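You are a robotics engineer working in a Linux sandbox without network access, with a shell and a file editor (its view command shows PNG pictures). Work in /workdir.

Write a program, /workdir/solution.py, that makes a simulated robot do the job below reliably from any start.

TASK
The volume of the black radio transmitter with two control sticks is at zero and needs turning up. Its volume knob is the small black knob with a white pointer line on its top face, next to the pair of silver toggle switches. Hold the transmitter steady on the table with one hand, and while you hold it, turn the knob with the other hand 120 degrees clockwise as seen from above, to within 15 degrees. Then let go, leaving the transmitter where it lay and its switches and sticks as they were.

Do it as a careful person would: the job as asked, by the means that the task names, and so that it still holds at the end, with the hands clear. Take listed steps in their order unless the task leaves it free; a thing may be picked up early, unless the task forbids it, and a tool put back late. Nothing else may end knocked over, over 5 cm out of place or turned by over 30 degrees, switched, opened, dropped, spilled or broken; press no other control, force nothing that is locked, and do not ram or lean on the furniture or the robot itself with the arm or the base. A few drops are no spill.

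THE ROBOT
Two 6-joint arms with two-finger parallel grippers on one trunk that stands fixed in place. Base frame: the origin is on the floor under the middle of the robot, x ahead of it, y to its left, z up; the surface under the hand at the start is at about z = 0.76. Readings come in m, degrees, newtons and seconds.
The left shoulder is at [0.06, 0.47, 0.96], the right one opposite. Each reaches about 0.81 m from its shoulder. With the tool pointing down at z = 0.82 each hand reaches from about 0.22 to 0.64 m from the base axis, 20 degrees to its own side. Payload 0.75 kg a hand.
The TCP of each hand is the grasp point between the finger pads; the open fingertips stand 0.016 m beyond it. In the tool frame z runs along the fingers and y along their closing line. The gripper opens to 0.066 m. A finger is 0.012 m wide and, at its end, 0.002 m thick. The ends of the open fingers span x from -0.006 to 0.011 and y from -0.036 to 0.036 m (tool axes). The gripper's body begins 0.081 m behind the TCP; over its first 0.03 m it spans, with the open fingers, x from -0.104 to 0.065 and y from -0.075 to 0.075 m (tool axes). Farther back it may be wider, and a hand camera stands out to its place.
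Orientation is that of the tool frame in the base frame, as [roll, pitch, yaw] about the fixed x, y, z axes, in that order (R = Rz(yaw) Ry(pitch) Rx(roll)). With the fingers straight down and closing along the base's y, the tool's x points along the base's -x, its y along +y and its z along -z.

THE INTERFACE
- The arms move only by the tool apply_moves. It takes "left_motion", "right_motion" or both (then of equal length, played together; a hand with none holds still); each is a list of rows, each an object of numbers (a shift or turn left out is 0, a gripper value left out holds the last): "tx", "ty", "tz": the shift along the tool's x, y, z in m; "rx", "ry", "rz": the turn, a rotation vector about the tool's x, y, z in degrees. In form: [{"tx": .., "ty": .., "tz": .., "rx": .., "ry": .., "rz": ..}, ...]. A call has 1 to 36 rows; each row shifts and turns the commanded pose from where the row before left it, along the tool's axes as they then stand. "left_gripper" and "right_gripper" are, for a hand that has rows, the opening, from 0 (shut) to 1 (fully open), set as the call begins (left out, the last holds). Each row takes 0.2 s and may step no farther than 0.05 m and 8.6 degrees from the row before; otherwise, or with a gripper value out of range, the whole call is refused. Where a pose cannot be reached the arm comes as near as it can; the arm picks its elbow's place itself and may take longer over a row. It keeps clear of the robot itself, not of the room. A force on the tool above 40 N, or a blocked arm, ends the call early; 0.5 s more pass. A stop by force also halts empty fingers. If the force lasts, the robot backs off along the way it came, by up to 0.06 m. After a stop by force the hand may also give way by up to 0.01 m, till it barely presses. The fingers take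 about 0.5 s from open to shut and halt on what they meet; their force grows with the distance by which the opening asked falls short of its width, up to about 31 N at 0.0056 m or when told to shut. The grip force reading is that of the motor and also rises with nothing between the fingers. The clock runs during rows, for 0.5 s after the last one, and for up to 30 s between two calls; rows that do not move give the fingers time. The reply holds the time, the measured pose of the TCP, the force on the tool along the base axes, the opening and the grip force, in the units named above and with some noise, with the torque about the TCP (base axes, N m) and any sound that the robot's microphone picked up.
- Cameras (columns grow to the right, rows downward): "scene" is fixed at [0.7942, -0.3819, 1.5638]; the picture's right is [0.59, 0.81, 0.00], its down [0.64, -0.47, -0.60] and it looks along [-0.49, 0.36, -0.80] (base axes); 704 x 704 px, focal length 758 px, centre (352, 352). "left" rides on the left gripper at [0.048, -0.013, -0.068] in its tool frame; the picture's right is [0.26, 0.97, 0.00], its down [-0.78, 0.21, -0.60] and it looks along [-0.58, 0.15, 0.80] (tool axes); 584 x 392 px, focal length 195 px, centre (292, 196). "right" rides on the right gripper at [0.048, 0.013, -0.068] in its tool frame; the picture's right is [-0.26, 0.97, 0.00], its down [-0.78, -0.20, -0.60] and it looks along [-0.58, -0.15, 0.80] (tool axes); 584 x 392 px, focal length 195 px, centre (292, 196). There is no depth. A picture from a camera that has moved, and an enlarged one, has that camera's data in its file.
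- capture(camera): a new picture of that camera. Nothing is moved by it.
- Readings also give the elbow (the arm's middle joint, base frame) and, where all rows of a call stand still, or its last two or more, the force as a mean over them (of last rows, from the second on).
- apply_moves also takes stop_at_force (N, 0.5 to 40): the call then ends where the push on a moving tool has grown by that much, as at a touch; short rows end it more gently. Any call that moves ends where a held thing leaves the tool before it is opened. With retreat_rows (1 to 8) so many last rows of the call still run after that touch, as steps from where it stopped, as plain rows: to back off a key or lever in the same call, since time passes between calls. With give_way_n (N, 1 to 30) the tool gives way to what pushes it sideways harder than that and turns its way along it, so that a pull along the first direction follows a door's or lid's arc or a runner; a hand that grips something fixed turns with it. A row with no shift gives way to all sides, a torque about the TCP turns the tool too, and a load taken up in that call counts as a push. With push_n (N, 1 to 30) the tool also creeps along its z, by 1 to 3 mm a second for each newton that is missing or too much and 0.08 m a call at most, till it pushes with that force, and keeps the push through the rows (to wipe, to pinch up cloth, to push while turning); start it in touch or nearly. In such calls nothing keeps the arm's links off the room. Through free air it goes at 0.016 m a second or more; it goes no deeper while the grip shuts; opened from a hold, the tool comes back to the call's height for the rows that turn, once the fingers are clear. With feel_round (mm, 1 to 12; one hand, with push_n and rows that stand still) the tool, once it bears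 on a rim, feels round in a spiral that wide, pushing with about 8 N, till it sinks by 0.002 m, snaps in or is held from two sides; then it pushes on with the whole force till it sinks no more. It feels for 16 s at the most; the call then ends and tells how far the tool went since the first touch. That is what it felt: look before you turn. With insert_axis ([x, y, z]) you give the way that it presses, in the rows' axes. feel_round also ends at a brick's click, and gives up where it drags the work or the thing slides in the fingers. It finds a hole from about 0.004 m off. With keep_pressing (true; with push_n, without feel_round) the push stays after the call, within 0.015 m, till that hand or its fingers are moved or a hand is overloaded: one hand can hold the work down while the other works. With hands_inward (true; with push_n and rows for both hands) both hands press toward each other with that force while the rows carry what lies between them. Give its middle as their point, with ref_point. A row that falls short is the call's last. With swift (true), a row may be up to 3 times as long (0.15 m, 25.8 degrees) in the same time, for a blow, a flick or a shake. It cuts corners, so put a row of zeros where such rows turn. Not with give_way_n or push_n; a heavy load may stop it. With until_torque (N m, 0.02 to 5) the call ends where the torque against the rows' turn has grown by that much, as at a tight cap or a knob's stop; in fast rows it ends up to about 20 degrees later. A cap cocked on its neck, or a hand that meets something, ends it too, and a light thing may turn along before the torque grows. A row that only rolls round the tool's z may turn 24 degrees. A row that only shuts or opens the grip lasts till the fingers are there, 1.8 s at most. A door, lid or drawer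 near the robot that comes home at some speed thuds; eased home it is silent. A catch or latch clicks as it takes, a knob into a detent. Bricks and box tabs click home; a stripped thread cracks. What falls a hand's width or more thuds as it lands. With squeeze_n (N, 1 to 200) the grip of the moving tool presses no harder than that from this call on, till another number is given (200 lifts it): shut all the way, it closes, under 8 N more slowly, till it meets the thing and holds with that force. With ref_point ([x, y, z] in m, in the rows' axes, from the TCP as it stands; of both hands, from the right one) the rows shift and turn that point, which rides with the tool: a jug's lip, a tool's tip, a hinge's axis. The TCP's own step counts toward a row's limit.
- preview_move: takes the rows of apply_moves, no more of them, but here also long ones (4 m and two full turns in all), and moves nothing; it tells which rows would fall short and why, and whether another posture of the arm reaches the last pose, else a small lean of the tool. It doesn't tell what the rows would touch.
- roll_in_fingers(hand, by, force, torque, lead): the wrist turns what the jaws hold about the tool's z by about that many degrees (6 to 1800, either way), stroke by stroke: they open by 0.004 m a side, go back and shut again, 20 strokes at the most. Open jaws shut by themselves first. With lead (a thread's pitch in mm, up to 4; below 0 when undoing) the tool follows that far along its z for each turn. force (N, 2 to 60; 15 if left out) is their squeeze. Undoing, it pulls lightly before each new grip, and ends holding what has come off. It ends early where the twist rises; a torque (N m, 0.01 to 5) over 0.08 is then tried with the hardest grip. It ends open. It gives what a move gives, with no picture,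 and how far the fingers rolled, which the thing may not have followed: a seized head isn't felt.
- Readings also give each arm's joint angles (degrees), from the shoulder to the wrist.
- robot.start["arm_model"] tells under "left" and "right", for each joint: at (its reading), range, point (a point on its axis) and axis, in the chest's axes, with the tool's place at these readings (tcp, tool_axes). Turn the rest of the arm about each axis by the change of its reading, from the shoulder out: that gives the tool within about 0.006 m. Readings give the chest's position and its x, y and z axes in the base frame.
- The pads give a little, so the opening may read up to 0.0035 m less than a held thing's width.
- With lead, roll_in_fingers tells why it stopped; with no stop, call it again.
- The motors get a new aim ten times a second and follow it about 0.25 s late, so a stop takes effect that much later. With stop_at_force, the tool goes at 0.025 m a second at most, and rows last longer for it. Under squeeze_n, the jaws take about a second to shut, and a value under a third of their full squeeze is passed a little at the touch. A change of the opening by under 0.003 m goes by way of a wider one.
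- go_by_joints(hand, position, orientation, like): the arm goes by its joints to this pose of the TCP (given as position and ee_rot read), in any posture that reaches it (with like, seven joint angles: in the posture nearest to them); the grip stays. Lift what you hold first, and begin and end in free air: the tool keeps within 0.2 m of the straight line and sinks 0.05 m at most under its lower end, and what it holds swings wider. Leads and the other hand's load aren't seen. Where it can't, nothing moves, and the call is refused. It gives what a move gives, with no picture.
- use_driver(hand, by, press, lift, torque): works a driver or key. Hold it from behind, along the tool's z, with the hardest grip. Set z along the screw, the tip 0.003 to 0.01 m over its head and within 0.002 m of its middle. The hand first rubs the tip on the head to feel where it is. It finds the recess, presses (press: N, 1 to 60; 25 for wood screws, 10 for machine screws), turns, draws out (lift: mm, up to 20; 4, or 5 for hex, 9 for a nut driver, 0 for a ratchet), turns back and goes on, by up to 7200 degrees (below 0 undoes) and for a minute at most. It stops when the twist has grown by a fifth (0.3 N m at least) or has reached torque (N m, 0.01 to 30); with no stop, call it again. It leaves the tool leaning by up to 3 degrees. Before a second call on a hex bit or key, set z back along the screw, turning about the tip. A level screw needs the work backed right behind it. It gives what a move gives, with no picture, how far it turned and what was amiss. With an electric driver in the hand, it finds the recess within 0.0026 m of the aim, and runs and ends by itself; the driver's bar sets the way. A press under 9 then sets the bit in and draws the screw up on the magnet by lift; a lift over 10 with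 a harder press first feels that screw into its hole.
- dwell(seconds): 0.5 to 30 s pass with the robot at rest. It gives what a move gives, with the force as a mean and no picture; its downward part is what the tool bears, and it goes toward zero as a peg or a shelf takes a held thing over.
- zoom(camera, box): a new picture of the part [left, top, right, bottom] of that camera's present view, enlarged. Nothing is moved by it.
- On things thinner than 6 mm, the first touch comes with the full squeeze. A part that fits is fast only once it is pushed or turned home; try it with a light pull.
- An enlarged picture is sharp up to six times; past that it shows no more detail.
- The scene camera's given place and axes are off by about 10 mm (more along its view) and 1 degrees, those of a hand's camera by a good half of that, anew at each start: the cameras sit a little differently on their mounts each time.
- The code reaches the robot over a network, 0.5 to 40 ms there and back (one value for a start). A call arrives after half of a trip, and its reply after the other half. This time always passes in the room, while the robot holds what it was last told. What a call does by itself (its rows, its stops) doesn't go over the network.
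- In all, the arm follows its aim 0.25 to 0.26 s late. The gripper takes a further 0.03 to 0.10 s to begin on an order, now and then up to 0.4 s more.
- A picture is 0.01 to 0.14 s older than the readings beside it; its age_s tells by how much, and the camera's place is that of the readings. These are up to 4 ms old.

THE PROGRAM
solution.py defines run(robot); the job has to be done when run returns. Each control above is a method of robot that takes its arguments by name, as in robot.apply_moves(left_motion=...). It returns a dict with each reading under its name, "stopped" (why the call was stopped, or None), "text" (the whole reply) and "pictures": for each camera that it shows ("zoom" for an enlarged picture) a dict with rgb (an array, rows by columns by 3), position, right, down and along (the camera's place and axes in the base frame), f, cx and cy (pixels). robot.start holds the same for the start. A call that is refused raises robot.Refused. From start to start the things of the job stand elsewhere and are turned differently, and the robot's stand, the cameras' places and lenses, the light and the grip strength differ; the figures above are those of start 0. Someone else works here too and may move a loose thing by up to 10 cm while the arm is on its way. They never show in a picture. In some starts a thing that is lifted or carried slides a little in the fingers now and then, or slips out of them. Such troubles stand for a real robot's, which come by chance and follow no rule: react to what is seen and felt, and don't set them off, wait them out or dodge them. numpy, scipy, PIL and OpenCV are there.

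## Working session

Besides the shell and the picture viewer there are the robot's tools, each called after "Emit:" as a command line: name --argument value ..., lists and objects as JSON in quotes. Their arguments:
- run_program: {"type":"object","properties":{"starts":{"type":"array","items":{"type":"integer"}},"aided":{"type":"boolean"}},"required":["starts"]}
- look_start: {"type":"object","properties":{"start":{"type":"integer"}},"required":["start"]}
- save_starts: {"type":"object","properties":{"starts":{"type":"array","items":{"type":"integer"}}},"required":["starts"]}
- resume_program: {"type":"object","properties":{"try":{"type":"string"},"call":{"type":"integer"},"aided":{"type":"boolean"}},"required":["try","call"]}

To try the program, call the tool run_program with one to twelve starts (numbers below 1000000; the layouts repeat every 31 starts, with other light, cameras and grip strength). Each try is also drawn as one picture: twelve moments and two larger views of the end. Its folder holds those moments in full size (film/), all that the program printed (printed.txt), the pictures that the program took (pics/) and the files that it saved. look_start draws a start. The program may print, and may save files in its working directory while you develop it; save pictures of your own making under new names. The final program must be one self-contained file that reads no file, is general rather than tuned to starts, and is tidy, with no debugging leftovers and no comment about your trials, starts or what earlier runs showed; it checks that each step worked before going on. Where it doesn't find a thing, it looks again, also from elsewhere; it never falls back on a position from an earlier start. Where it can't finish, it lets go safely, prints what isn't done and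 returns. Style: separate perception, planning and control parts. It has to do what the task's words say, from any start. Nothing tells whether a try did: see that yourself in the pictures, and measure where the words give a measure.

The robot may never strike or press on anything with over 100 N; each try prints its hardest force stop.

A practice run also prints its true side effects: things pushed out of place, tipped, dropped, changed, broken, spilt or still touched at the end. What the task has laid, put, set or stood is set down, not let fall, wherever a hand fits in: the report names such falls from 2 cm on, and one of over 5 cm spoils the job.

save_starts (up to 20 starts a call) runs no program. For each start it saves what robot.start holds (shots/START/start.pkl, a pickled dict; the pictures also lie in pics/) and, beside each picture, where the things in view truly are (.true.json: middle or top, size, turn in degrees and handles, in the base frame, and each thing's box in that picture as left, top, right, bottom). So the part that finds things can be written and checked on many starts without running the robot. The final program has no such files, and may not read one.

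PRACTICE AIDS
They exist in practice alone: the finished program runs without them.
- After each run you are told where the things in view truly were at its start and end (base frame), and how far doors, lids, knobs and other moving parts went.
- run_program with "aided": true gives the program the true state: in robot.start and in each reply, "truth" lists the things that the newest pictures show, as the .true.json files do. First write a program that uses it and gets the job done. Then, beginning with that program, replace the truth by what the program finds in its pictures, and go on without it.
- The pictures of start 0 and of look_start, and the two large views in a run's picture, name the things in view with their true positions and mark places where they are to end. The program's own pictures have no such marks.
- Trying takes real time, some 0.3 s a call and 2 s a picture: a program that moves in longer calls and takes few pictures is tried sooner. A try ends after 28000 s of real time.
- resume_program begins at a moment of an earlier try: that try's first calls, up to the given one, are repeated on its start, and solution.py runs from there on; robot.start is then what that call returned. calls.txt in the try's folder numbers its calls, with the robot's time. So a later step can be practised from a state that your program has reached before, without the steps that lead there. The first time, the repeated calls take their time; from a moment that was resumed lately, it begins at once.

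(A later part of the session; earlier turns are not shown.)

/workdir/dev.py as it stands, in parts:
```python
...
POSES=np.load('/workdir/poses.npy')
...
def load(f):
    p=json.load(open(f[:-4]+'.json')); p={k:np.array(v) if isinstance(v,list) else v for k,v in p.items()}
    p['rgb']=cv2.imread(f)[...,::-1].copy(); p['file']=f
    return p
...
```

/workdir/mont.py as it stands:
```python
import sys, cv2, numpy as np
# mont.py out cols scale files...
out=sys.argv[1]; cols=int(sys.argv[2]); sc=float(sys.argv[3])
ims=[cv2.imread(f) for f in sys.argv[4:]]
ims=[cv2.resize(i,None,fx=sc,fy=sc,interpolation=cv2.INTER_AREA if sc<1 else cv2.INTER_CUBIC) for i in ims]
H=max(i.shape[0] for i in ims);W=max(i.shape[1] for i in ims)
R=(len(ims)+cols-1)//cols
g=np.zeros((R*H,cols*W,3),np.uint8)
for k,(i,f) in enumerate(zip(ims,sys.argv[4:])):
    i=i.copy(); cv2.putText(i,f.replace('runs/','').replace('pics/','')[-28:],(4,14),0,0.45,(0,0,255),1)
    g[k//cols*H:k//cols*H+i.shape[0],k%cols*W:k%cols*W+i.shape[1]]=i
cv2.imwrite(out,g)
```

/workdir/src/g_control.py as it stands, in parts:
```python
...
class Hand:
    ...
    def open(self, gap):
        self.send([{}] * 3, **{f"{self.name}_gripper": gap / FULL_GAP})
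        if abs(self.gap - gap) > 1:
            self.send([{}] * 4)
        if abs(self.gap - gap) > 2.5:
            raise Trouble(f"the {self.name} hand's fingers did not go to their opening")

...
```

Emit:
run_program --starts '[12]'

```text
start 12: the program ran to its end; ended at 100 s after 69 calls; force stops 0; side effects: none; picture: runs/016_start12/film.png
truly, at the start (base frame, m): radio transmitter middle [0.436, 0.013, 0.786], turned 99.0 degrees; transmitter volume knob middle [0.367, -0.043, 0.815], turned to 0.0 degrees (shut 0.0, open 240.0); pitch stick middle [0.401, 0.068, 0.83], turned to 0.0 degrees (shut 0.0, open 25.0); transmitter backlight switch middle [0.357, 0.059, 0.82], turned to -22.0 degrees (shut -22.0, open 22.0); roll gimbal middle [0.401, 0.068, 0.811], turned to -0.0 degrees (shut 0.0, open 25.0); transmitter power button middle [0.456, 0.036, 0.816], slid to -0.0 (shut 0.0, open 0.001); transmitter mode switch middle [0.379, -0.062, 0.82], turned to -22.0 degrees (shut -22.0, open 22.0); transmitter arm switch middle [0.362, -0.058, 0.82], turned to -22.0 degrees (shut -22.0, open 22.0); transmitter bind button middle [0.458, 0.022, 0.816], slid to -0.0 (shut 0.0, open 0.001); throttle stick middle [0.43, -0.047, 0.828], turned to -25.0 degrees (shut -25.0, open 25.0); transmitter beeper button middle [0.461, 0.008, 0.816], slid to -0.0 (shut 0.0, open 0.001); transmitter calibrate button middle [0.463, -0.005, 0.816], slid to -0.0 (shut 0.0, open 0.001); yaw gimbal middle [0.421, -0.048, 0.811], turned to 0.0 degrees (shut 0.0, open 25.0)
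truly, at the end (base frame, m): radio transmitter middle [0.436, 0.014, 0.786], turned 100.0 degrees; transmitter volume knob middle [0.368, -0.042, 0.815], turned to 118.4 degrees (shut 0.0, open 240.0); pitch stick middle [0.401, 0.069, 0.83], turned to -0.0 degrees (shut 0.0, open 25.0); transmitter backlight switch middle [0.357, 0.06, 0.82], turned to -22.0 degrees (shut -22.0, open 22.0); roll gimbal middle [0.401, 0.069, 0.811], turned to -0.0 degrees (shut 0.0, open 25.0); transmitter mode switch middle [0.38, -0.061, 0.82], turned to -22.0 degrees (shut -22.0, open 22.0); transmitter arm switch middle [0.363, -0.057, 0.82], turned to -22.0 degrees (shut -22.0, open 22.0); throttle stick middle [0.43, -0.046, 0.828], turned to -25.0 degrees (shut -25.0, open 25.0); yaw gimbal middle [0.421, -0.048, 0.811], turned to -0.0 degrees (shut 0.0, open 25.0); transmitter power button middle [0.456, 0.037, 0.816], slid to -0.0 (shut 0.0, open 0.001); transmitter bind button middle [0.459, 0.023, 0.816], slid to -0.0 (shut 0.0, open 0.001); transmitter beeper button middle [0.461, 0.01, 0.816], slid to -0.0 (shut 0.0, open 0.001); transmitter calibrate button middle [0.463, -0.004, 0.816], slid to -0.0 (shut 0.0, open 0.001); blue battery plug middle [0.588, -0.484, 0.764], turned -6.0 degrees; front right motor middle [0.787, 0.327, 0.97], turned to -0.0 degrees (shut 0.0, open 360.0)
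truly, parts that move: transmitter volume knob turns from 0 (shut) to 240 (open) degrees: 0 at the start, 0 to 118.4 on the way, 118.4 at the end; pitch stick turns from 0 (shut) to 25 (open) degrees: 0 at the start, 0 to 0 on the way, -0 at the end; transmitter backlight switch turns from -22 (shut) to 22 (open) degrees: -22 at the start, -22 to -22 on the way, -22 at the end; roll gimbal turns from 0 (shut) to 25 (open) degrees: -0 at the start, -0 to -0 on the way, -0 at the end; transmitter power button slides from 0 (shut) to 1 (open) mm: -0 at the start, -0 to -0 on the way, -0 at the end; transmitter mode switch turns from -22 (shut) to 22 (open) degrees: -22 at the start, -22 to -22 on the way, -22 at the end; transmitter arm switch turns from -22 (shut) to 22 (open) degrees: -22 at the start, -22 to -22 on the way, -22 at the end; transmitter bind button slides from 0 (shut) to 1 (open) mm: -0 at the start, -0 to -0 on the way, -0 at the end
turned 117.8
```

```bash
cd /workdir && cat > dbg.sh <<'EOF'
#!/bin/bash
# dbg.sh rundir [full]
f=/workdir/runs/$1*/debug.txt
if [ "$2" = full ]; then sed 's/  */ /g; s/\[ /[/g; s/ \]/]/g' $f | cut -c1-220
else sed 's/  */ /g; s/\[ /[/g; s/ \]/]/g; s/moved.*err/err/; s/ F \[.*\] t/ t/; s/droop.*tool/tool/' $f | grep -v -e ' pointer' -e ' shut' | cut -c1-200; fi
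EOF
chmod +x dbg.sh; ./dbg.sh 016
```

```text
1 fingers 102 108 0.17
2 fingers 101 108 0.15
3 fit 398 504 0.6
4 fit 412 504 0.19
5 left face [439.93 15.15 816.35] 100.2 change [1.93 31.15 4.85] tool [230.39 27.04 202.22]
6 fit 440 504 0.2
7 right face [410.39 16.07 806.04] 104.9 change [-18.61 29.07 -5.46] tool [-238.89 101.6 212.8]
8 PLAN right lean 0.0 -17.000000000000004 [55.17 41.57 71.05 0.01 67.34 167.92] hold [88.36 -62.93 -25.] 0.0 29.0 [40.88 50.39 63.13 0.05 66.5 63.71]
9 left err [0.98 0.99 0.43] t 21.2
10 fit 77 95 0.28
11 left face [435.03 17.41 813.67] 100.1 change [-4.9 2.26 -2.68] tool [89.21 -53.91 122.96]
12 left err [-0.09 -1.03 -0.22] t 25.1
13 fit 127 154 0.36
14 left face [436.07 17.31 814.19] 100.3 change [1.04 -0.1 0.52] tool [87.44 -61.93 44.25]
15 left err [0.68 -0.69 -0.01] t 27.5
16 fit 86 95 0.62
17 left face [433.84 18.74 814.46] 98.7 change [-2.23 1.43 0.27] tool [87.52 -63.02 9.72]
18 left err [-0.43 -0.44 0.07] t 29.9
20 left err [0.2 -0.1 3.59] t 34.7
21 held? 3.594028177610312 25.8 [-13.6, 10.6, 0.7] [0.66 0.21 0.12]
22 right err [0.54 -1.77 1.32] t 40.7
23 fit 242 270 0.13
24 right face [433.32 19.1 811.] 104.6 change [22.92 3.03 4.96] tool [-42.55 89. 122.32]
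25 right err [0.06 0.62 0.8] t 45.2
26 fit 167 176 0.19
27 right face [432.67 19.49 812.15] 105.1 change [-0.65 0.4 1.15] tool [-44.8 76.65 40.45]
29 POINTER 90.25088188999767 0.0
30 line up [0.69 -0.46 -0.35]
31 right err [-0.21 0.74 0.51] t 47.2
32 fit 136 148 0.22
33 right face [432.61 19.58 811.9] 105.1 change [-0.06 0.09 -0.25] tool [-44.73 77.04 29.55]
35 POINTER 90.18718662466775 0.06369526532992609
36 line up [0.72 -0.07 0.75]
37 right err [-0.49 -1.05 0.65] t 49.3
38 fit 114 123 0.31
39 right face [432.56 19.47 811.84] 105.1 change [-0.05 -0.12 -0.06] tool [-46.22 77.72 19.5]
41 POINTER 91.92445209373231 -1.6735702037346414
42 line up [-0.85 0.7 0.7]
43 fit 128 134 0.2
44 right face [432.34 19.57 811.84] 105.1 change [-0.22 0.1 -0.] tool [-45.1 76.58 19.64]
46 POINTER 89.35021355089927 0.9006683390984023
47 line up [0.37 -0.51 0.84]
48 held? 3.672289042206444 25.8 [-6.0, 4.1, 0.0] [0.3 -0.31 0.03]
50 fit 137 146 0.15
51 right face [432.42 19.8 812.08] 105.2 change [0.08 0.24 0.24] tool [-44.48 77.35 19.58]
53 POINTER 60.0913884707516 30.159493419246076
54 fit 129 134 0.2
55 right face [432.22 19.76 811.91] 105.2 change [-0.21 -0.04 -0.17] tool [-44.78 76.91 19.96]
57 POINTER 58.837328173588844 31.413553716408828
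58 line up [0.69 -0.16 1.16]
59 held? 3.5984929494720745 25.8 [-2.8, 1.9, 0.2] [0.2 -0.51 0.1]
61 fit 137 146 0.14
62 right face [432.47 19.57 812.22] 105.0 change [0.25 -0.19 0.3] tool [-44.98 76.89 19.78]
64 POINTER 29.839540503522596 60.41134138647507
65 fit 128 135 0.2
66 right face [432.22 19.41 811.83] 105.0 change [-0.25 -0.16 -0.38] tool [-45.21 76.21 20.18]
68 POINTER 29.405548337716965 60.84533355228071
69 line up [0.27 -0.86 1.38]
70 held? 3.6084177263771835 25.8 [-2.0, 0.9, 0.6] [0.14 -0.54 0.09]
72 fit 137 147 0.14
73 right face [432.81 19.82 811.95] 105.2 change [0.59 0.41 0.12] tool [-45.41 77.06 20.34]
75 POINTER -0.5304775230162285 90.78135941301389
76 fit 130 138 0.2
77 right face [432.53 19.9 811.72] 105.2 change [-0.28 0.08 -0.23] tool [-45.19 76.58 20.8]
79 POINTER 1.48604336080345 88.76483852919421
80 line up [0.27 -0.5 2.]
81 held? 3.4645261136581667 25.7 [-1.2, -0.1, 0.4] [-0.24 -0.22 0.2]
83 fit 137 147 0.14
84 right face [433.1 19.59 812.18] 105.0 change [0.57 -0.31 0.45] tool [-44.53 77.35 20.72]
86 POINTER -27.570824998373304 117.82170688837098
87 right err [0.45 0.54 1.43] t 80.5
88 right err [0.46 0.56 -1.44] t 83.4
89 right err [0.82 1.38 0.5] t 85.3
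90 right err [0.74 -0.41 7.11] t 90.0
91 left err [-0.55 0.37 0.48] t 91.4
92 left err [0.39 -0.11 -0.45] t 95.3
93 left err [1.75 0.15 0.14] t 97.2
94 left err [-1.71 0.49 5.38] t 99.9
```

View /workdir/runs/016_start12/film.png

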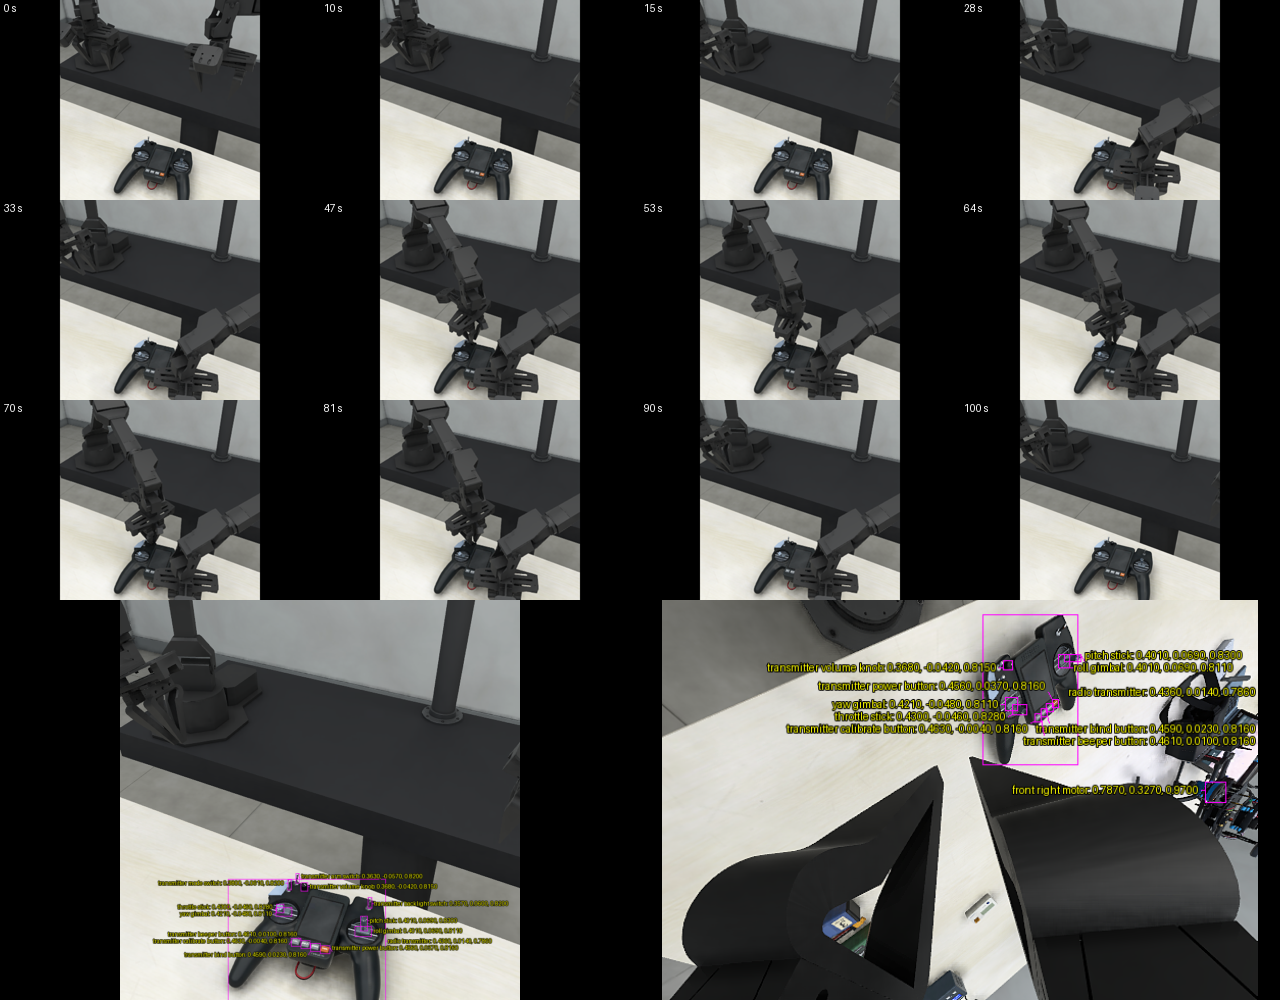

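Emit:
run_program --starts '[3,0,1,16]'

```text
start 3: the program ran to its end; ended at 116 s after 75 calls; force stops 0; side effects: none; picture: runs/017_start3/film.png
truly, at the start (base frame, m): radio transmitter middle [0.464, 0.007, 0.786], turned 39.0 degrees; transmitter volume knob middle [0.382, 0.039, 0.815], turned to 0.0 degrees (shut 0.0, open 240.0); transmitter backlight switch middle [0.466, 0.098, 0.82], turned to -22.0 degrees (shut -22.0, open 22.0); transmitter arm switch middle [0.366, 0.036, 0.82], turned to -22.0 degrees (shut -22.0, open 22.0); throttle stick middle [0.409, -0.017, 0.828], turned to -25.0 degrees (shut -25.0, open 25.0); transmitter mode switch middle [0.371, 0.019, 0.82], turned to -22.0 degrees (shut -22.0, open 22.0); pitch stick middle [0.495, 0.064, 0.83], turned to 0.0 degrees (shut 0.0, open 25.0); yaw gimbal middle [0.403, -0.01, 0.811], turned to 0.0 degrees (shut 0.0, open 25.0); roll gimbal middle [0.495, 0.064, 0.811], turned to -0.0 degrees (shut 0.0, open 25.0); transmitter calibrate button middle [0.461, -0.026, 0.816], slid to -0.0 (shut 0.0, open 0.001); transmitter beeper button middle [0.472, -0.017, 0.816], slid to -0.0 (shut 0.0, open 0.001); transmitter power button middle [0.494, 0.0, 0.816], slid to -0.0 (shut 0.0, open 0.001); transmitter bind button middle [0.483, -0.008, 0.816], slid to -0.0 (shut 0.0, open 0.001)
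truly, at the end (base frame, m): radio transmitter middle [0.465, 0.007, 0.786], turned 40.0 degrees; transmitter volume knob middle [0.382, 0.038, 0.815], turned to 118.9 degrees (shut 0.0, open 240.0); transmitter backlight switch middle [0.465, 0.098, 0.82], turned to -22.0 degrees (shut -22.0, open 22.0); pitch stick middle [0.495, 0.065, 0.83], turned to -0.0 degrees (shut 0.0, open 25.0); roll gimbal middle [0.495, 0.065, 0.811], turned to -0.0 degrees (shut 0.0, open 25.0); throttle stick middle [0.41, -0.018, 0.828], turned to -25.0 degrees (shut -25.0, open 25.0); transmitter calibrate button middle [0.463, -0.026, 0.816], slid to -0.0 (shut 0.0, open 0.001); transmitter arm switch middle [0.366, 0.034, 0.82], turned to -22.0 degrees (shut -22.0, open 22.0); transmitter beeper button middle [0.473, -0.017, 0.816], slid to -0.0 (shut 0.0, open 0.001); yaw gimbal middle [0.404, -0.011, 0.811], turned to -0.0 degrees (shut 0.0, open 25.0); transmitter mode switch middle [0.372, 0.018, 0.82], turned to -22.0 degrees (shut -22.0, open 22.0); transmitter bind button middle [0.484, -0.008, 0.816], slid to -0.0 (shut 0.0, open 0.001); transmitter power button middle [0.495, 0.001, 0.816], slid to -0.0 (shut 0.0, open 0.001); blue battery plug middle [0.588, -0.434, 0.764], turned -6.0 degrees; front right motor middle [0.787, 0.377, 0.97], turned to -0.0 degrees (shut 0.0, open 360.0); blue flight battery middle [0.625, -0.49, 0.777], turned -96.0 degrees
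truly, parts that move: transmitter volume knob turns from 0 (shut) to 240 (open) degrees: 0 at the start, 0 to 118.9 on the way, 118.9 at the end; transmitter backlight switch turns from -22 (shut) to 22 (open) degrees: -22 at the start, -22 to -22 on the way, -22 at the end; transmitter arm switch turns from -22 (shut) to 22 (open) degrees: -22 at the start, -22 to -22 on the way, -22 at the end; throttle stick turns from -25 (shut) to 25 (open) degrees: -25 at the start, -25 to -25 on the way, -25 at the end; transmitter mode switch turns from -22 (shut) to 22 (open) degrees: -22 at the start, -22 to -22 on the way, -22 at the end; pitch stick turns from 0 (shut) to 25 (open) degrees: 0 at the start, 0 to 0 on the way, -0 at the end; yaw gimbal turns from 0 (shut) to 25 (open) degrees: 0 at the start, 0 to 0 on the way, -0 at the end; roll gimbal turns from 0 (shut) to 25 (open) degrees: -0 at the start, -0 to -0 on the way, -0 at the end
turned 118.8

start 0: the program ran to its end; ended at 119 s after 79 calls; force stops 0; side effects: none; picture: runs/017_start0/film.png
truly, at the start (base frame, m): radio transmitter middle [0.554, -0.038, 0.786], turned 70.0 degrees; transmitter volume knob middle [0.467, -0.052, 0.815], turned to 0.0 degrees (shut 0.0, open 240.0); transmitter mode switch middle [0.468, -0.075, 0.82], turned to -22.0 degrees (shut -22.0, open 22.0); throttle stick middle [0.519, -0.087, 0.828], turned to -25.0 degrees (shut -25.0, open 25.0); transmitter arm switch middle [0.455, -0.063, 0.82], turned to -22.0 degrees (shut -22.0, open 22.0); yaw gimbal middle [0.511, -0.084, 0.811], turned to 0.0 degrees (shut 0.0, open 25.0); transmitter calibrate button middle [0.569, -0.067, 0.816], slid to -0.0 (shut 0.0, open 0.001); transmitter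 backlight switch middle [0.509, 0.041, 0.82], turned to -22.0 degrees (shut -22.0, open 22.0); transmitter beeper button middle [0.573, -0.054, 0.816], slid to -0.0 (shut 0.0, open 0.001); transmitter bind button middle [0.578, -0.041, 0.816], slid to -0.0 (shut 0.0, open 0.001); pitch stick middle [0.551, 0.028, 0.83], turned to 0.0 degrees (shut 0.0, open 25.0); transmitter power button middle [0.583, -0.028, 0.816], slid to -0.0 (shut 0.0, open 0.001); roll gimbal middle [0.551, 0.028, 0.811], turned to -0.0 degrees (shut 0.0, open 25.0); blue battery plug middle [0.538, -0.534, 0.764], turned -6.0 degrees
truly, at the end (base frame, m): radio transmitter middle [0.555, -0.038, 0.786], turned 70.0 degrees; transmitter volume knob middle [0.467, -0.053, 0.815], turned to 120.1 degrees (shut 0.0, open 240.0); front right motor middle [0.737, 0.277, 0.97], turned to -0.0 degrees (shut 0.0, open 360.0); transmitter backlight switch middle [0.509, 0.041, 0.82], turned to -22.0 degrees (shut -22.0, open 22.0); pitch stick middle [0.551, 0.027, 0.83], turned to -0.0 degrees (shut 0.0, open 25.0); throttle stick middle [0.52, -0.087, 0.828], turned to -25.0 degrees (shut -25.0, open 25.0); roll gimbal middle [0.551, 0.027, 0.811], turned to 0.0 degrees (shut 0.0, open 25.0); yaw gimbal middle [0.511, -0.084, 0.811], turned to 0.0 degrees (shut 0.0, open 25.0); transmitter mode switch middle [0.468, -0.076, 0.82], turned to -22.0 degrees (shut -22.0, open 22.0); transmitter arm switch middle [0.455, -0.064, 0.82], turned to -22.0 degrees (shut -22.0, open 22.0); transmitter calibrate button middle [0.569, -0.067, 0.816], slid to -0.0 (shut 0.0, open 0.001); transmitter beeper button middle [0.574, -0.054, 0.816], slid to -0.0 (shut 0.0, open 0.001); transmitter bind button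 middle [0.578, -0.041, 0.816], slid to -0.0 (shut 0.0, open 0.001); transmitter power button middle [0.583, -0.028, 0.816], slid to -0.0 (shut 0.0, open 0.001); blue battery plug middle [0.538, -0.534, 0.764], turned -6.0 degrees; second goggles side strap middle [0.647, 0.461, 0.777]
truly, parts that move: transmitter volume knob turns from 0 (shut) to 240 (open) degrees: 0 at the start, 0 to 120.1 on the way, 120.1 at the end; transmitter mode switch turns from -22 (shut) to 22 (open) degrees: -22 at the start, -22 to -22 on the way, -22 at the end; throttle stick turns from -25 (shut) to 25 (open) degrees: -25 at the start, -25 to -25 on the way, -25 at the end; transmitter arm switch turns from -22 (shut) to 22 (open) degrees: -22 at the start, -22 to -22 on the way, -22 at the end; yaw gimbal turns from 0 (shut) to 25 (open) degrees: 0 at the start, 0 to 0 on the way, 0 at the end; transmitter calibrate button slides from 0 (shut) to 1 (open) mm: -0 at the start, -0 to -0 on the way, -0 at the end; transmitter backlight switch turns from -22 (shut) to 22 (open) degrees: -22 at the start, -22 to -22 on the way, -22 at the end; transmitter beeper button slides from 0 (shut) to 1 (open) mm: -0 at the start, -0 to -0 on the way, -0 at the end
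turned 121.2

start 1: the program ran to its end; ended at 115 s after 68 calls; force stops 0; side effects: none; picture: runs/017_start1/film.png
truly, at the start (base frame, m): radio transmitter middle [0.336, 0.206, 0.786], turned -164.0 degrees; transmitter volume knob middle [0.4, 0.144, 0.815], turned to 0.0 degrees (shut 0.0, open 240.0); transmitter power button middle [0.311, 0.223, 0.816], slid to -0.0 (shut 0.0, open 0.001); transmitter bind button middle [0.325, 0.227, 0.816], slid to -0.0 (shut 0.0, open 0.001); transmitter beeper button middle [0.338, 0.23, 0.816], slid to -0.0 (shut 0.0, open 0.001); transmitter calibrate button middle [0.351, 0.234, 0.816], slid to -0.0 (shut 0.0, open 0.001); pitch stick middle [0.285, 0.165, 0.83], turned to 0.0 degrees (shut 0.0, open 25.0); throttle stick middle [0.397, 0.206, 0.828], turned to -25.0 degrees (shut -25.0, open 25.0); roll gimbal middle [0.285, 0.165, 0.811], turned to -0.0 degrees (shut 0.0, open 25.0); yaw gimbal middle [0.399, 0.197, 0.811], turned to 0.0 degrees (shut 0.0, open 25.0)
truly, at the end (base frame, m): radio transmitter middle [0.337, 0.206, 0.786], turned -165.0 degrees; transmitter volume knob middle [0.4, 0.143, 0.815], turned to 117.6 degrees (shut 0.0, open 240.0); pitch stick middle [0.286, 0.166, 0.83], turned to -0.0 degrees (shut 0.0, open 25.0); transmitter arm switch middle [0.416, 0.14, 0.82], turned to -22.0 degrees (shut -22.0, open 22.0); roll gimbal middle [0.286, 0.166, 0.811], turned to 0.0 degrees (shut 0.0, open 25.0); transmitter calibrate button middle [0.353, 0.234, 0.816], slid to -0.0 (shut 0.0, open 0.001); transmitter beeper button middle [0.339, 0.231, 0.816], slid to -0.0 (shut 0.0, open 0.001); transmitter bind button middle [0.326, 0.227, 0.816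], slid to -0.0 (shut 0.0, open 0.001); transmitter power button middle [0.313, 0.223, 0.816], slid to -0.0 (shut 0.0, open 0.001); throttle stick middle [0.398, 0.205, 0.828], turned to -25.0 degrees (shut -25.0, open 25.0); yaw gimbal middle [0.4, 0.197, 0.811], turned to 0.0 degrees (shut 0.0, open 25.0); field monitor middle [0.461, 0.806, 0.822], turned -77.0 degrees
truly, parts that move: transmitter volume knob turns from 0 (shut) to 240 (open) degrees: 0 at the start, 0 to 117.6 on the way, 117.6 at the end; transmitter power button slides from 0 (shut) to 1 (open) mm: -0 at the start, -0 to -0 on the way, -0 at the end; transmitter bind button slides from 0 (shut) to 1 (open) mm: -0 at the start, -0 to -0 on the way, -0 at the end; transmitter beeper button slides from 0 (shut) to 1 (open) mm: -0 at the start, -0 to -0 on the way, -0 at the end; transmitter calibrate button slides from 0 (shut) to 1 (open) mm: -0 at the start, -0 to -0 on the way, -0 at the end; pitch stick turns from 0 (shut) to 25 (open) degrees: 0 at the start, 0 to 0 on the way, -0 at the end; throttle stick turns from -25 (shut) to 25 (open) degrees: -25 at the start, -25 to -25 on the way, -25 at the end; roll gimbal turns from 0 (shut) to 25 (open) degrees: -0 at the start, -0 to -0 on the way, 0 at the end
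turned 118.6

start 16: the program ran to its end; ended at 127 s after 89 calls; force stops 0; side effects: none; picture: runs/017_start16/film.png
truly, at the start (base frame, m): radio transmitter middle [0.586, -0.022, 0.786], turned 34.0 degrees; transmitter volume knob middle [0.507, 0.017, 0.815], turned to 0.0 degrees (shut 0.0, open 240.0); transmitter arm switch middle [0.491, 0.016, 0.82], turned to -22.0 degrees (shut -22.0, open 22.0); transmitter mode switch middle [0.494, -0.002, 0.82], turned to -22.0 degrees (shut -22.0, open 22.0); throttle stick middle [0.529, -0.041, 0.828], turned to -25.0 degrees (shut -25.0, open 25.0); yaw gimbal middle [0.524, -0.033, 0.811], turned to 0.0 degrees (shut 0.0, open 25.0); transmitter backlight switch middle [0.595, 0.069, 0.82], turned to -22.0 degrees (shut -22.0, open 22.0); transmitter calibrate button middle [0.581, -0.053, 0.816], slid to -0.0 (shut 0.0, open 0.001); pitch stick middle [0.622, 0.033, 0.83], turned to 0.0 degrees (shut 0.0, open 25.0); transmitter beeper button middle [0.592, -0.046, 0.816], slid to -0.0 (shut 0.0, open 0.001); roll gimbal middle [0.622, 0.033, 0.811], turned to -0.0 degrees (shut 0.0, open 25.0); transmitter bind button middle [0.604, -0.038, 0.816], slid to -0.0 (shut 0.0, open 0.001); transmitter power button middle [0.615, -0.03, 0.816], slid to -0.0 (shut 0.0, open 0.001)
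truly, at the end (base frame, m): radio transmitter middle [0.586, -0.019, 0.786], turned 35.0 degrees; transmitter volume knob middle [0.506, 0.018, 0.815], turned to 121.0 degrees (shut 0.0, open 240.0); front right motor middle [0.787, 0.227, 0.97], turned to -0.0 degrees (shut 0.0, open 360.0); transmitter backlight switch middle [0.593, 0.072, 0.82], turned to -22.0 degrees (shut -22.0, open 22.0); pitch stick middle [0.621, 0.036, 0.83], turned to -0.0 degrees (shut 0.0, open 25.0); throttle stick middle [0.529, -0.04, 0.828], turned to -25.0 degrees (shut -25.0, open 25.0); transmitter calibrate button middle [0.582, -0.051, 0.816], slid to -0.0 (shut 0.0, open 0.001); roll gimbal middle [0.621, 0.036, 0.811], turned to -0.0 degrees (shut 0.0, open 25.0); transmitter beeper button middle [0.593, -0.043, 0.816], slid to -0.0 (shut 0.0, open 0.001); transmitter arm switch middle [0.49, 0.016, 0.82], turned to -22.0 degrees (shut -22.0, open 22.0); transmitter bind button middle [0.604, -0.035, 0.816], slid to -0.0 (shut 0.0, open 0.001); yaw gimbal middle [0.524, -0.033, 0.811], turned to -0.0 degrees (shut 0.0, open 25.0); transmitter mode switch middle [0.494, -0.001, 0.82], turned to -22.0 degrees (shut -22.0, open 22.0); transmitter power button middle [0.615, -0.027, 0.816], slid to -0.0 (shut 0.0, open 0.001); camera power button middle [0.781, 0.423, 0.906], slid to -0.0 (shut 0.0, open 0.001); second goggles side strap middle [0.697, 0.411, 0.777]
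truly, parts that move: transmitter volume knob turns from 0 (shut) to 240 (open) degrees: 0 at the start, 0 to 121 on the way, 121 at the end; transmitter arm switch turns from -22 (shut) to 22 (open) degrees: -22 at the start, -22 to -22 on the way, -22 at the end; transmitter mode switch turns from -22 (shut) to 22 (open) degrees: -22 at the start, -22 to -22 on the way, -22 at the end; throttle stick turns from -25 (shut) to 25 (open) degrees: -25 at the start, -25 to -25 on the way, -25 at the end; yaw gimbal turns from 0 (shut) to 25 (open) degrees: 0 at the start, 0 to 0 on the way, -0 at the end; transmitter backlight switch turns from -22 (shut) to 22 (open) degrees: -22 at the start, -22 to -22 on the way, -22 at the end; transmitter calibrate button slides from 0 (shut) to 1 (open) mm: -0 at the start, -0 to -0 on the way, -0 at the end; pitch stick turns from 0 (shut) to 25 (open) degrees: 0 at the start, 0 to 0 on the way, -0 at the end
turned 120.4
```

```bash
cd /workdir && for r in 017_start0 017_start1; do echo == $r; ./dbg.sh ${r}/ | grep -v -e ' fit ' -e POINTER | awk '/face/ && n++>8 {next} {print}' | cut -c1-170; done 2>&1 | head -120
```

```text
== 017_start0
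sed: can't read /workdir/runs/017_start0/*/debug.txt: No such file or directory
== 017_start1
sed: can't read /workdir/runs/017_start1/*/debug.txt: No such file or directory
```

```bash
cd /workdir && sed -i 's#f=/workdir/runs/$1\*/debug.txt#f=$(ls -d /workdir/runs/$1 /workdir/runs/$1_* 2>/dev/null | head -1)/debug.txt#' dbg.sh; for r in 017_start0 017_start1; do echo == $r; ./dbg.sh ${r} | grep -v -e ' fit ' -e POINTER | awk '/face/ && n++>5 {next} {print}' | cut -c1-170; done 2>&1 | head -120
```

```text
== 017_start0
1 fingers 102 108 0.14
2 fingers 97 108 0.19
5 left face [561.16 -38.8 807.54] 71.6 change [-2.84 -16.8 -3.96] tool [212.22 124.95 219.07]
7 right face [556.07 -39.63 814.02] 69.2 change [-1.93 -17.63 2.52] tool [-241.17 -38.36 210.42]
8 PLAN right lean 3.99999999999995 163.0611116163428 [46.27 55.26 44.94 -3.19 77.35 8.29] hold [92.28 -39.95 -5.84] 54.99999999999999 0.0 [31.72 61.65 54.15 61.45 24.21 2
9 left err [0.67 0.15 -0.13] t 28.3
11 left face [549.94 -43.26 807.18] 70.3 change [-11.22 -4.47 -0.36] tool [135.58 -0.01 117.78]
12 left err [-0.21 2.01 -2.01] t 32.7
14 left face [547.87 -41.62 807.49] 70.2 change [-2.07 1.64 0.31] tool [129.58 2.88 31.99]
15 left err [-0.29 0.66 0.59] t 35.1
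17 left face [548.39 -41.92 807.87] 70.3 change [0.52 -0.3 0.38] tool [111.03 -16.94 14.43]
18 left err [-0.87 -0.02 -0.63] t 38.9
19 left err [2.85 -2.12 11.22] t 40.5
20 held? 11.21987860351544 0.1 [2.4, -0.9, 2.5] [-0.04 -3.82 0.8]
21 right err [0.76 -0.38 3.53] t 45.5
23 right face [554.89 -41.47 811.97] 68.6 change [-1.18 -1.84 -2.05] tool [-63.04 80.8 123.24]
24 right err [-0.66 0.31 -1.07] t 50.4
29 line up [-0.05 1.01 -0.84]
30 right err [0.21 -0.02 -1.48] t 52.5
35 line up [0.03 0. -1.24]
36 right err [-0.49 -0.09 -2.71] t 54.7
41 line up [-0.18 -0.01 -3.61]
42 right err [-0.1 -0.21 -3.64] t 56.6
43 right err [-0.43 -0.27 -2.89] t 57.9
44 right err [-0.26 -0.56 -3.48] t 59.3
45 right err [0.13 0.88 1.43] t 60.6
50 line up [1.07 0.36 1.31]
55 line up [0.27 0.77 2.16]
56 held? 11.090891540364737 0.1 [-1.7, 1.3, 4.3] [-0.01 -3.85 1.06]
66 line up [1.2 0.6 3.76]
67 right err [0.87 0.23 3.05] t 71.4
68 right err [0.94 0.89 2.03] t 72.8
69 right err [-0.45 -0.78 -1.86] t 74.1
70 right err [0.37 -0.17 -1.77] t 75.5
71 right err [0.82 0.28 0.49] t 76.8
76 line up [0.41 -0.38 0.71]
77 held? 11.101374917830299 0.1 [-1.1, 0.6, 4.0] [0.06 -3.88 1.1]
87 line up [0.46 -0.1 1.01]
88 held? 11.113455022042444 0.1 [-1.4, 0.8, 3.3] [-0.03 -3.97 1.19]
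98 line up [0.99 -0.13 1.64]
99 held? 11.12388166205551 0.1 [0.1, 0.0, 3.1] [0.03 -4. 1.22]
105 right err [-0.09 0.01 -0.24] t 100.3
106 right err [-0.06 0.04 -0.86] t 103.2
107 right err [-0.94 -1.03 -0.99] t 105.3
108 right err [-0.53 -0.27 1.64] t 108.7
109 left err [0.02 -0.11 0.27] t 110.0
110 left err [-1.21 -0.69 -2.3] t 113.7
111 left err [0.74 0.3 -3.36] t 115.8
112 left err [-0.95 0.49 2.11] t 119.0
== 017_start1
1 fingers 103 108 0.16
2 fingers 102 108 0.14
5 left face [339.75 207.42 810.16] -162.8 change [12.75 -13.58 -1.34] tool [-34.34 -242.77 216.34]
7 right face [341.08 203.68 808.04] -165.4 change [-0.92 -2.32 -3.46] tool [100.87 222.78 214.97]
8 PLAN left lean 3.99999999999995 -17.015948801167276 [44.54 31.91 89.38 -3.72 56.29 30.66] hold [84.11 58.18 13.68] 45.0 0.0 [64.53 44.79 79.05 52.32 22.15 -146.09]
9 right err [0.45 0.06 0.7] t 31.4
11 right face [340.32 203.66 809.96] -165.6 change [-0.77 -0.02 1.92] tool [92.9 108.23 143.01]
12 right err [0.76 1.77 1.75] t 35.9
14 right face [341.15 200.3 809.24] -165.4 change [0.83 -3.36 -0.72] tool [98.23 100.02 65.65]
15 right err [0.95 -0.36 0.56] t 38.3
17 right face [339.69 201.59 808.44] -164.7 change [-1.46 1.29 -0.79] tool [90.73 82.84 39.78]
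18 right err [0.88 -0.81 -1.41] t 42.0
19 right err [0.51 2.16 9.39] t 43.5
20 held? 9.38771439567131 0.0 [-5.4, -6.6, 3.2] [1.09 -1.24 1.02]
21 left err [-1.69 1.48 0.08] t 50.0
23 left face [335.31 203.91 810.04] -162.5 change [-4.44 -3.51 -0.11] tool [-46.52 74.89 120.08]
24 left err [1.09 0.42 -0.16] t 55.0
29 line up [-0.79 0.09 -0.27]
30 left err [1.08 -0.49 0.33] t 57.1
35 line up [-0.98 0.67 0.41]
36 left err [-0.07 0.05 -0.36] t 59.2
41 line up [0.25 -0.22 -0.42]
46 line up [0.28 0.64 -0.19]
47 held? 9.381385811599785 0.0 [-1.4, -1.4, 3.6] [1.31 -2.01 1.75]
57 line up [-0.68 0.67 0.51]
58 held? 9.30963812079051 0.0 [-0.5, -1.4, 3.8] [1.31 -2.05 1.89]
68 line up [-0.32 -0.06 1.12]
69 held? 9.34390585677022 0.0 [-1.0, -0.7, 2.7] [1.35 -2.09 1.87]
79 line up [-1.04 0.52 1.49]
80 held? 9.357290263151071 0.0 [-0.4, -0.8, 3.2] [1.32 -2.15 1.91]
86 left err [0.12 -0.03 0.23] t 90.5
87 left err [2.47 -1.24 3.19] t 93.4
88 left err [0.78 -1. 1.41] t 95.3
89 left err [-1.52 1.28 5.64] t 100.3
90 right err [0.12 0.53 0.87] t 101.6
91 right err [-0.13 1.1 -0.09] t 105.5
92 right err [0.81 -0.8 0.6] t 107.7
93 right err [0.5 -0.42 3.19] t 114.8
```

```bash
cd /workdir && python - <<'EOF'
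from dev import *
import collections
t=json.load(open(glob.glob('shots/0/**/*scene.true.json',recursive=True)[0]))
print(type(t), (t if isinstance(t,list) else list(t.items()))[0])
for i in range(40):
    things={}
    for f in glob.glob(f'shots/{i}/**/*.true.json',recursive=True):
        t=json.load(open(f)); t=t if isinstance(t,list) else t.get('things',t)
        for e in t: things[e['name']]=e
    P=POSES[i%31]
    near=[]
    for n,e in things.items():
        if any(k in n for k in('transmitter','stick','gimbal')): continue
        m=e.get('middle') or e.get('top')
        if m is None: continue
        near.append((round(np.hypot(m[0]-P[0],m[1]-P[1]),2),n,np.round(m,2).tolist()))
    print(i,P.round(2),sorted(near)[:1])
EOF
```

```text
<class 'dict'> ('time_s', 0.0)
0 [ 0.55 -0.04 69.76] []
1 [   0.34    0.21 -164.14] []
2 [  0.4    0.05 115.27] []
3 [ 0.46  0.01 38.68] []
4 [ 0.48  0.01 60.59] []
5 [ 0.41 -0.04 28.08] []
6 [ 0.55  0.   79.99] []
7 [  0.45   0.01 158.27] []
8 [ 0.48  0.06 58.29] []
9 [  0.45   0.18 147.78] []
10 [  0.52   0.02 122.94] []
11 [  0.44  -0.01 124.1 ] []
12 [ 0.44  0.01 99.39] []
13 [ 0.42  0.03 69.52] []
14 [  0.48   0.05 151.98] []
15 [ 0.44  0.21 72.76] []
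16 [ 0.59 -0.02 34.06] []
17 [ 0.45 -0.1  36.44] []
18 [  0.42   0.15 135.27] []
19 [ 0.48 -0.04 57.11] []
20 [ 0.43  0.03 83.94] []
21 [ 0.54  0.02 70.04] []
22 [  0.57   0.04 125.31] []
23 [  0.43  -0.05 148.43] []
24 [ 0.57 -0.03 18.92] []
25 [ 0.52  0.02 43.56] []
26 [ 0.47  0.21 68.41] []
27 [ 0.59 -0.03 91.99] []
28 [ 0.41 -0.01 21.83] []
29 [  0.45   0.05 134.23] []
30 [ 0.5  -0.   63.51] []
31 [ 0.55 -0.04 69.76] []
32 [   0.34    0.21 -164.14] []
33 [  0.4    0.05 115.27] []
34 [ 0.46  0.01 38.68] []
35 [ 0.48  0.01 60.59] []
36 [ 0.41 -0.04 28.08] []
37 [ 0.55  0.   79.99] []
38 [  0.45   0.01 158.27] []
39 [ 0.48  0.06 58.29] []
```

```bash
cd /workdir && python - <<'EOF'
from dev import *
t=json.load(open(glob.glob('shots/0/**/*scene.true.json',recursive=True)[0]))
print({k:str(v)[:200] for k,v in t.items()})
for i in range(31):
    things={}
    for f in glob.glob(f'shots/{i}/**/*.true.json',recursive=True):
        t=json.load(open(f)); t=[v for v in t.values() if isinstance(v,list)][0]
        for e in t: things[e['name']]=e
    P=POSES[i%31]
    near=[]
    for n,e in things.items():
        if any(k in n for k in('transmitter','stick','gimbal')): continue
        m=[v for k,v in e.items() if k.startswith(('middle','top'))][0]
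        near.append((float(round(np.hypot(m[0]-P[0],m[1]-P[1]),2)),n,np.round(m,2).tolist()))
    print(i,sorted(near)[:1],end='; ')
EOF
```

```text
{'time_s': '0.0', 'things': "[{'name': 'radio transmitter', 'centre': [0.554, -0.038, 0.786], 'size': [0.218, 0.178, 0.061], 'yaw': 70.0, 'tilt': 0, 'foot_top_z': [0.756, 0.817], 'box': [384, 408, 588, 595]}, {'name': 'transmitte"}Traceback (most recent call last):
  File "<stdin>", line 13, in <module>
IndexError: list index out of range
```

```bash
cd /workdir && python - <<'EOF'
from dev import *
for i in range(31):
    things={}
    for f in glob.glob(f'shots/{i}/**/*.true.json',recursive=True):
        for e in json.load(open(f))['things']: things[e['name']]=e
    P=POSES[i%31]
    near=[(float(round(np.hypot(e['centre'][0]-P[0],e['centre'][1]-P[1]),2)),n) for n,e in things.items() if 'centre' in e and not any(k in n for k in('transmitter','stick','gimbal'))]
    print(i,sorted(near)[:1],end='; ')
EOF
python mont.py m1.png 3 0.6 shots/{16,22,24,27,26,1}/pics/*scene.png 2>&1 | tail -1; ls shots/16/pics
```

```text
0 [(0.5, 'blue battery plug')]; 1 []; 2 [(0.41, 'blue battery plug')]; 3 []; 4 []; 5 []; 6 [(0.29, 'blue battery plug')]; 7 [(0.45, 'blue battery plug')]; 8 []; 9 []; 10 [(0.36, 'blue battery plug')]; 11 []; 12 []; 13 []; 14 []; 15 []; 16 []; 17 []; 18 []; 19 []; 20 []; 21 []; 22 []; 23 [(0.4, 'blue battery plug')]; 24 []; 25 []; 26 [(0.31, 'front right motor')]; 27 [(0.57, 'goggles head pad')]; 28 []; 29 []; 30 []; 000_left.json
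000_left.png
000_left.true.json
000_right.json
000_right.png
000_right.true.json
000_scene.json
000_scene.png
000_scene.true.json
```

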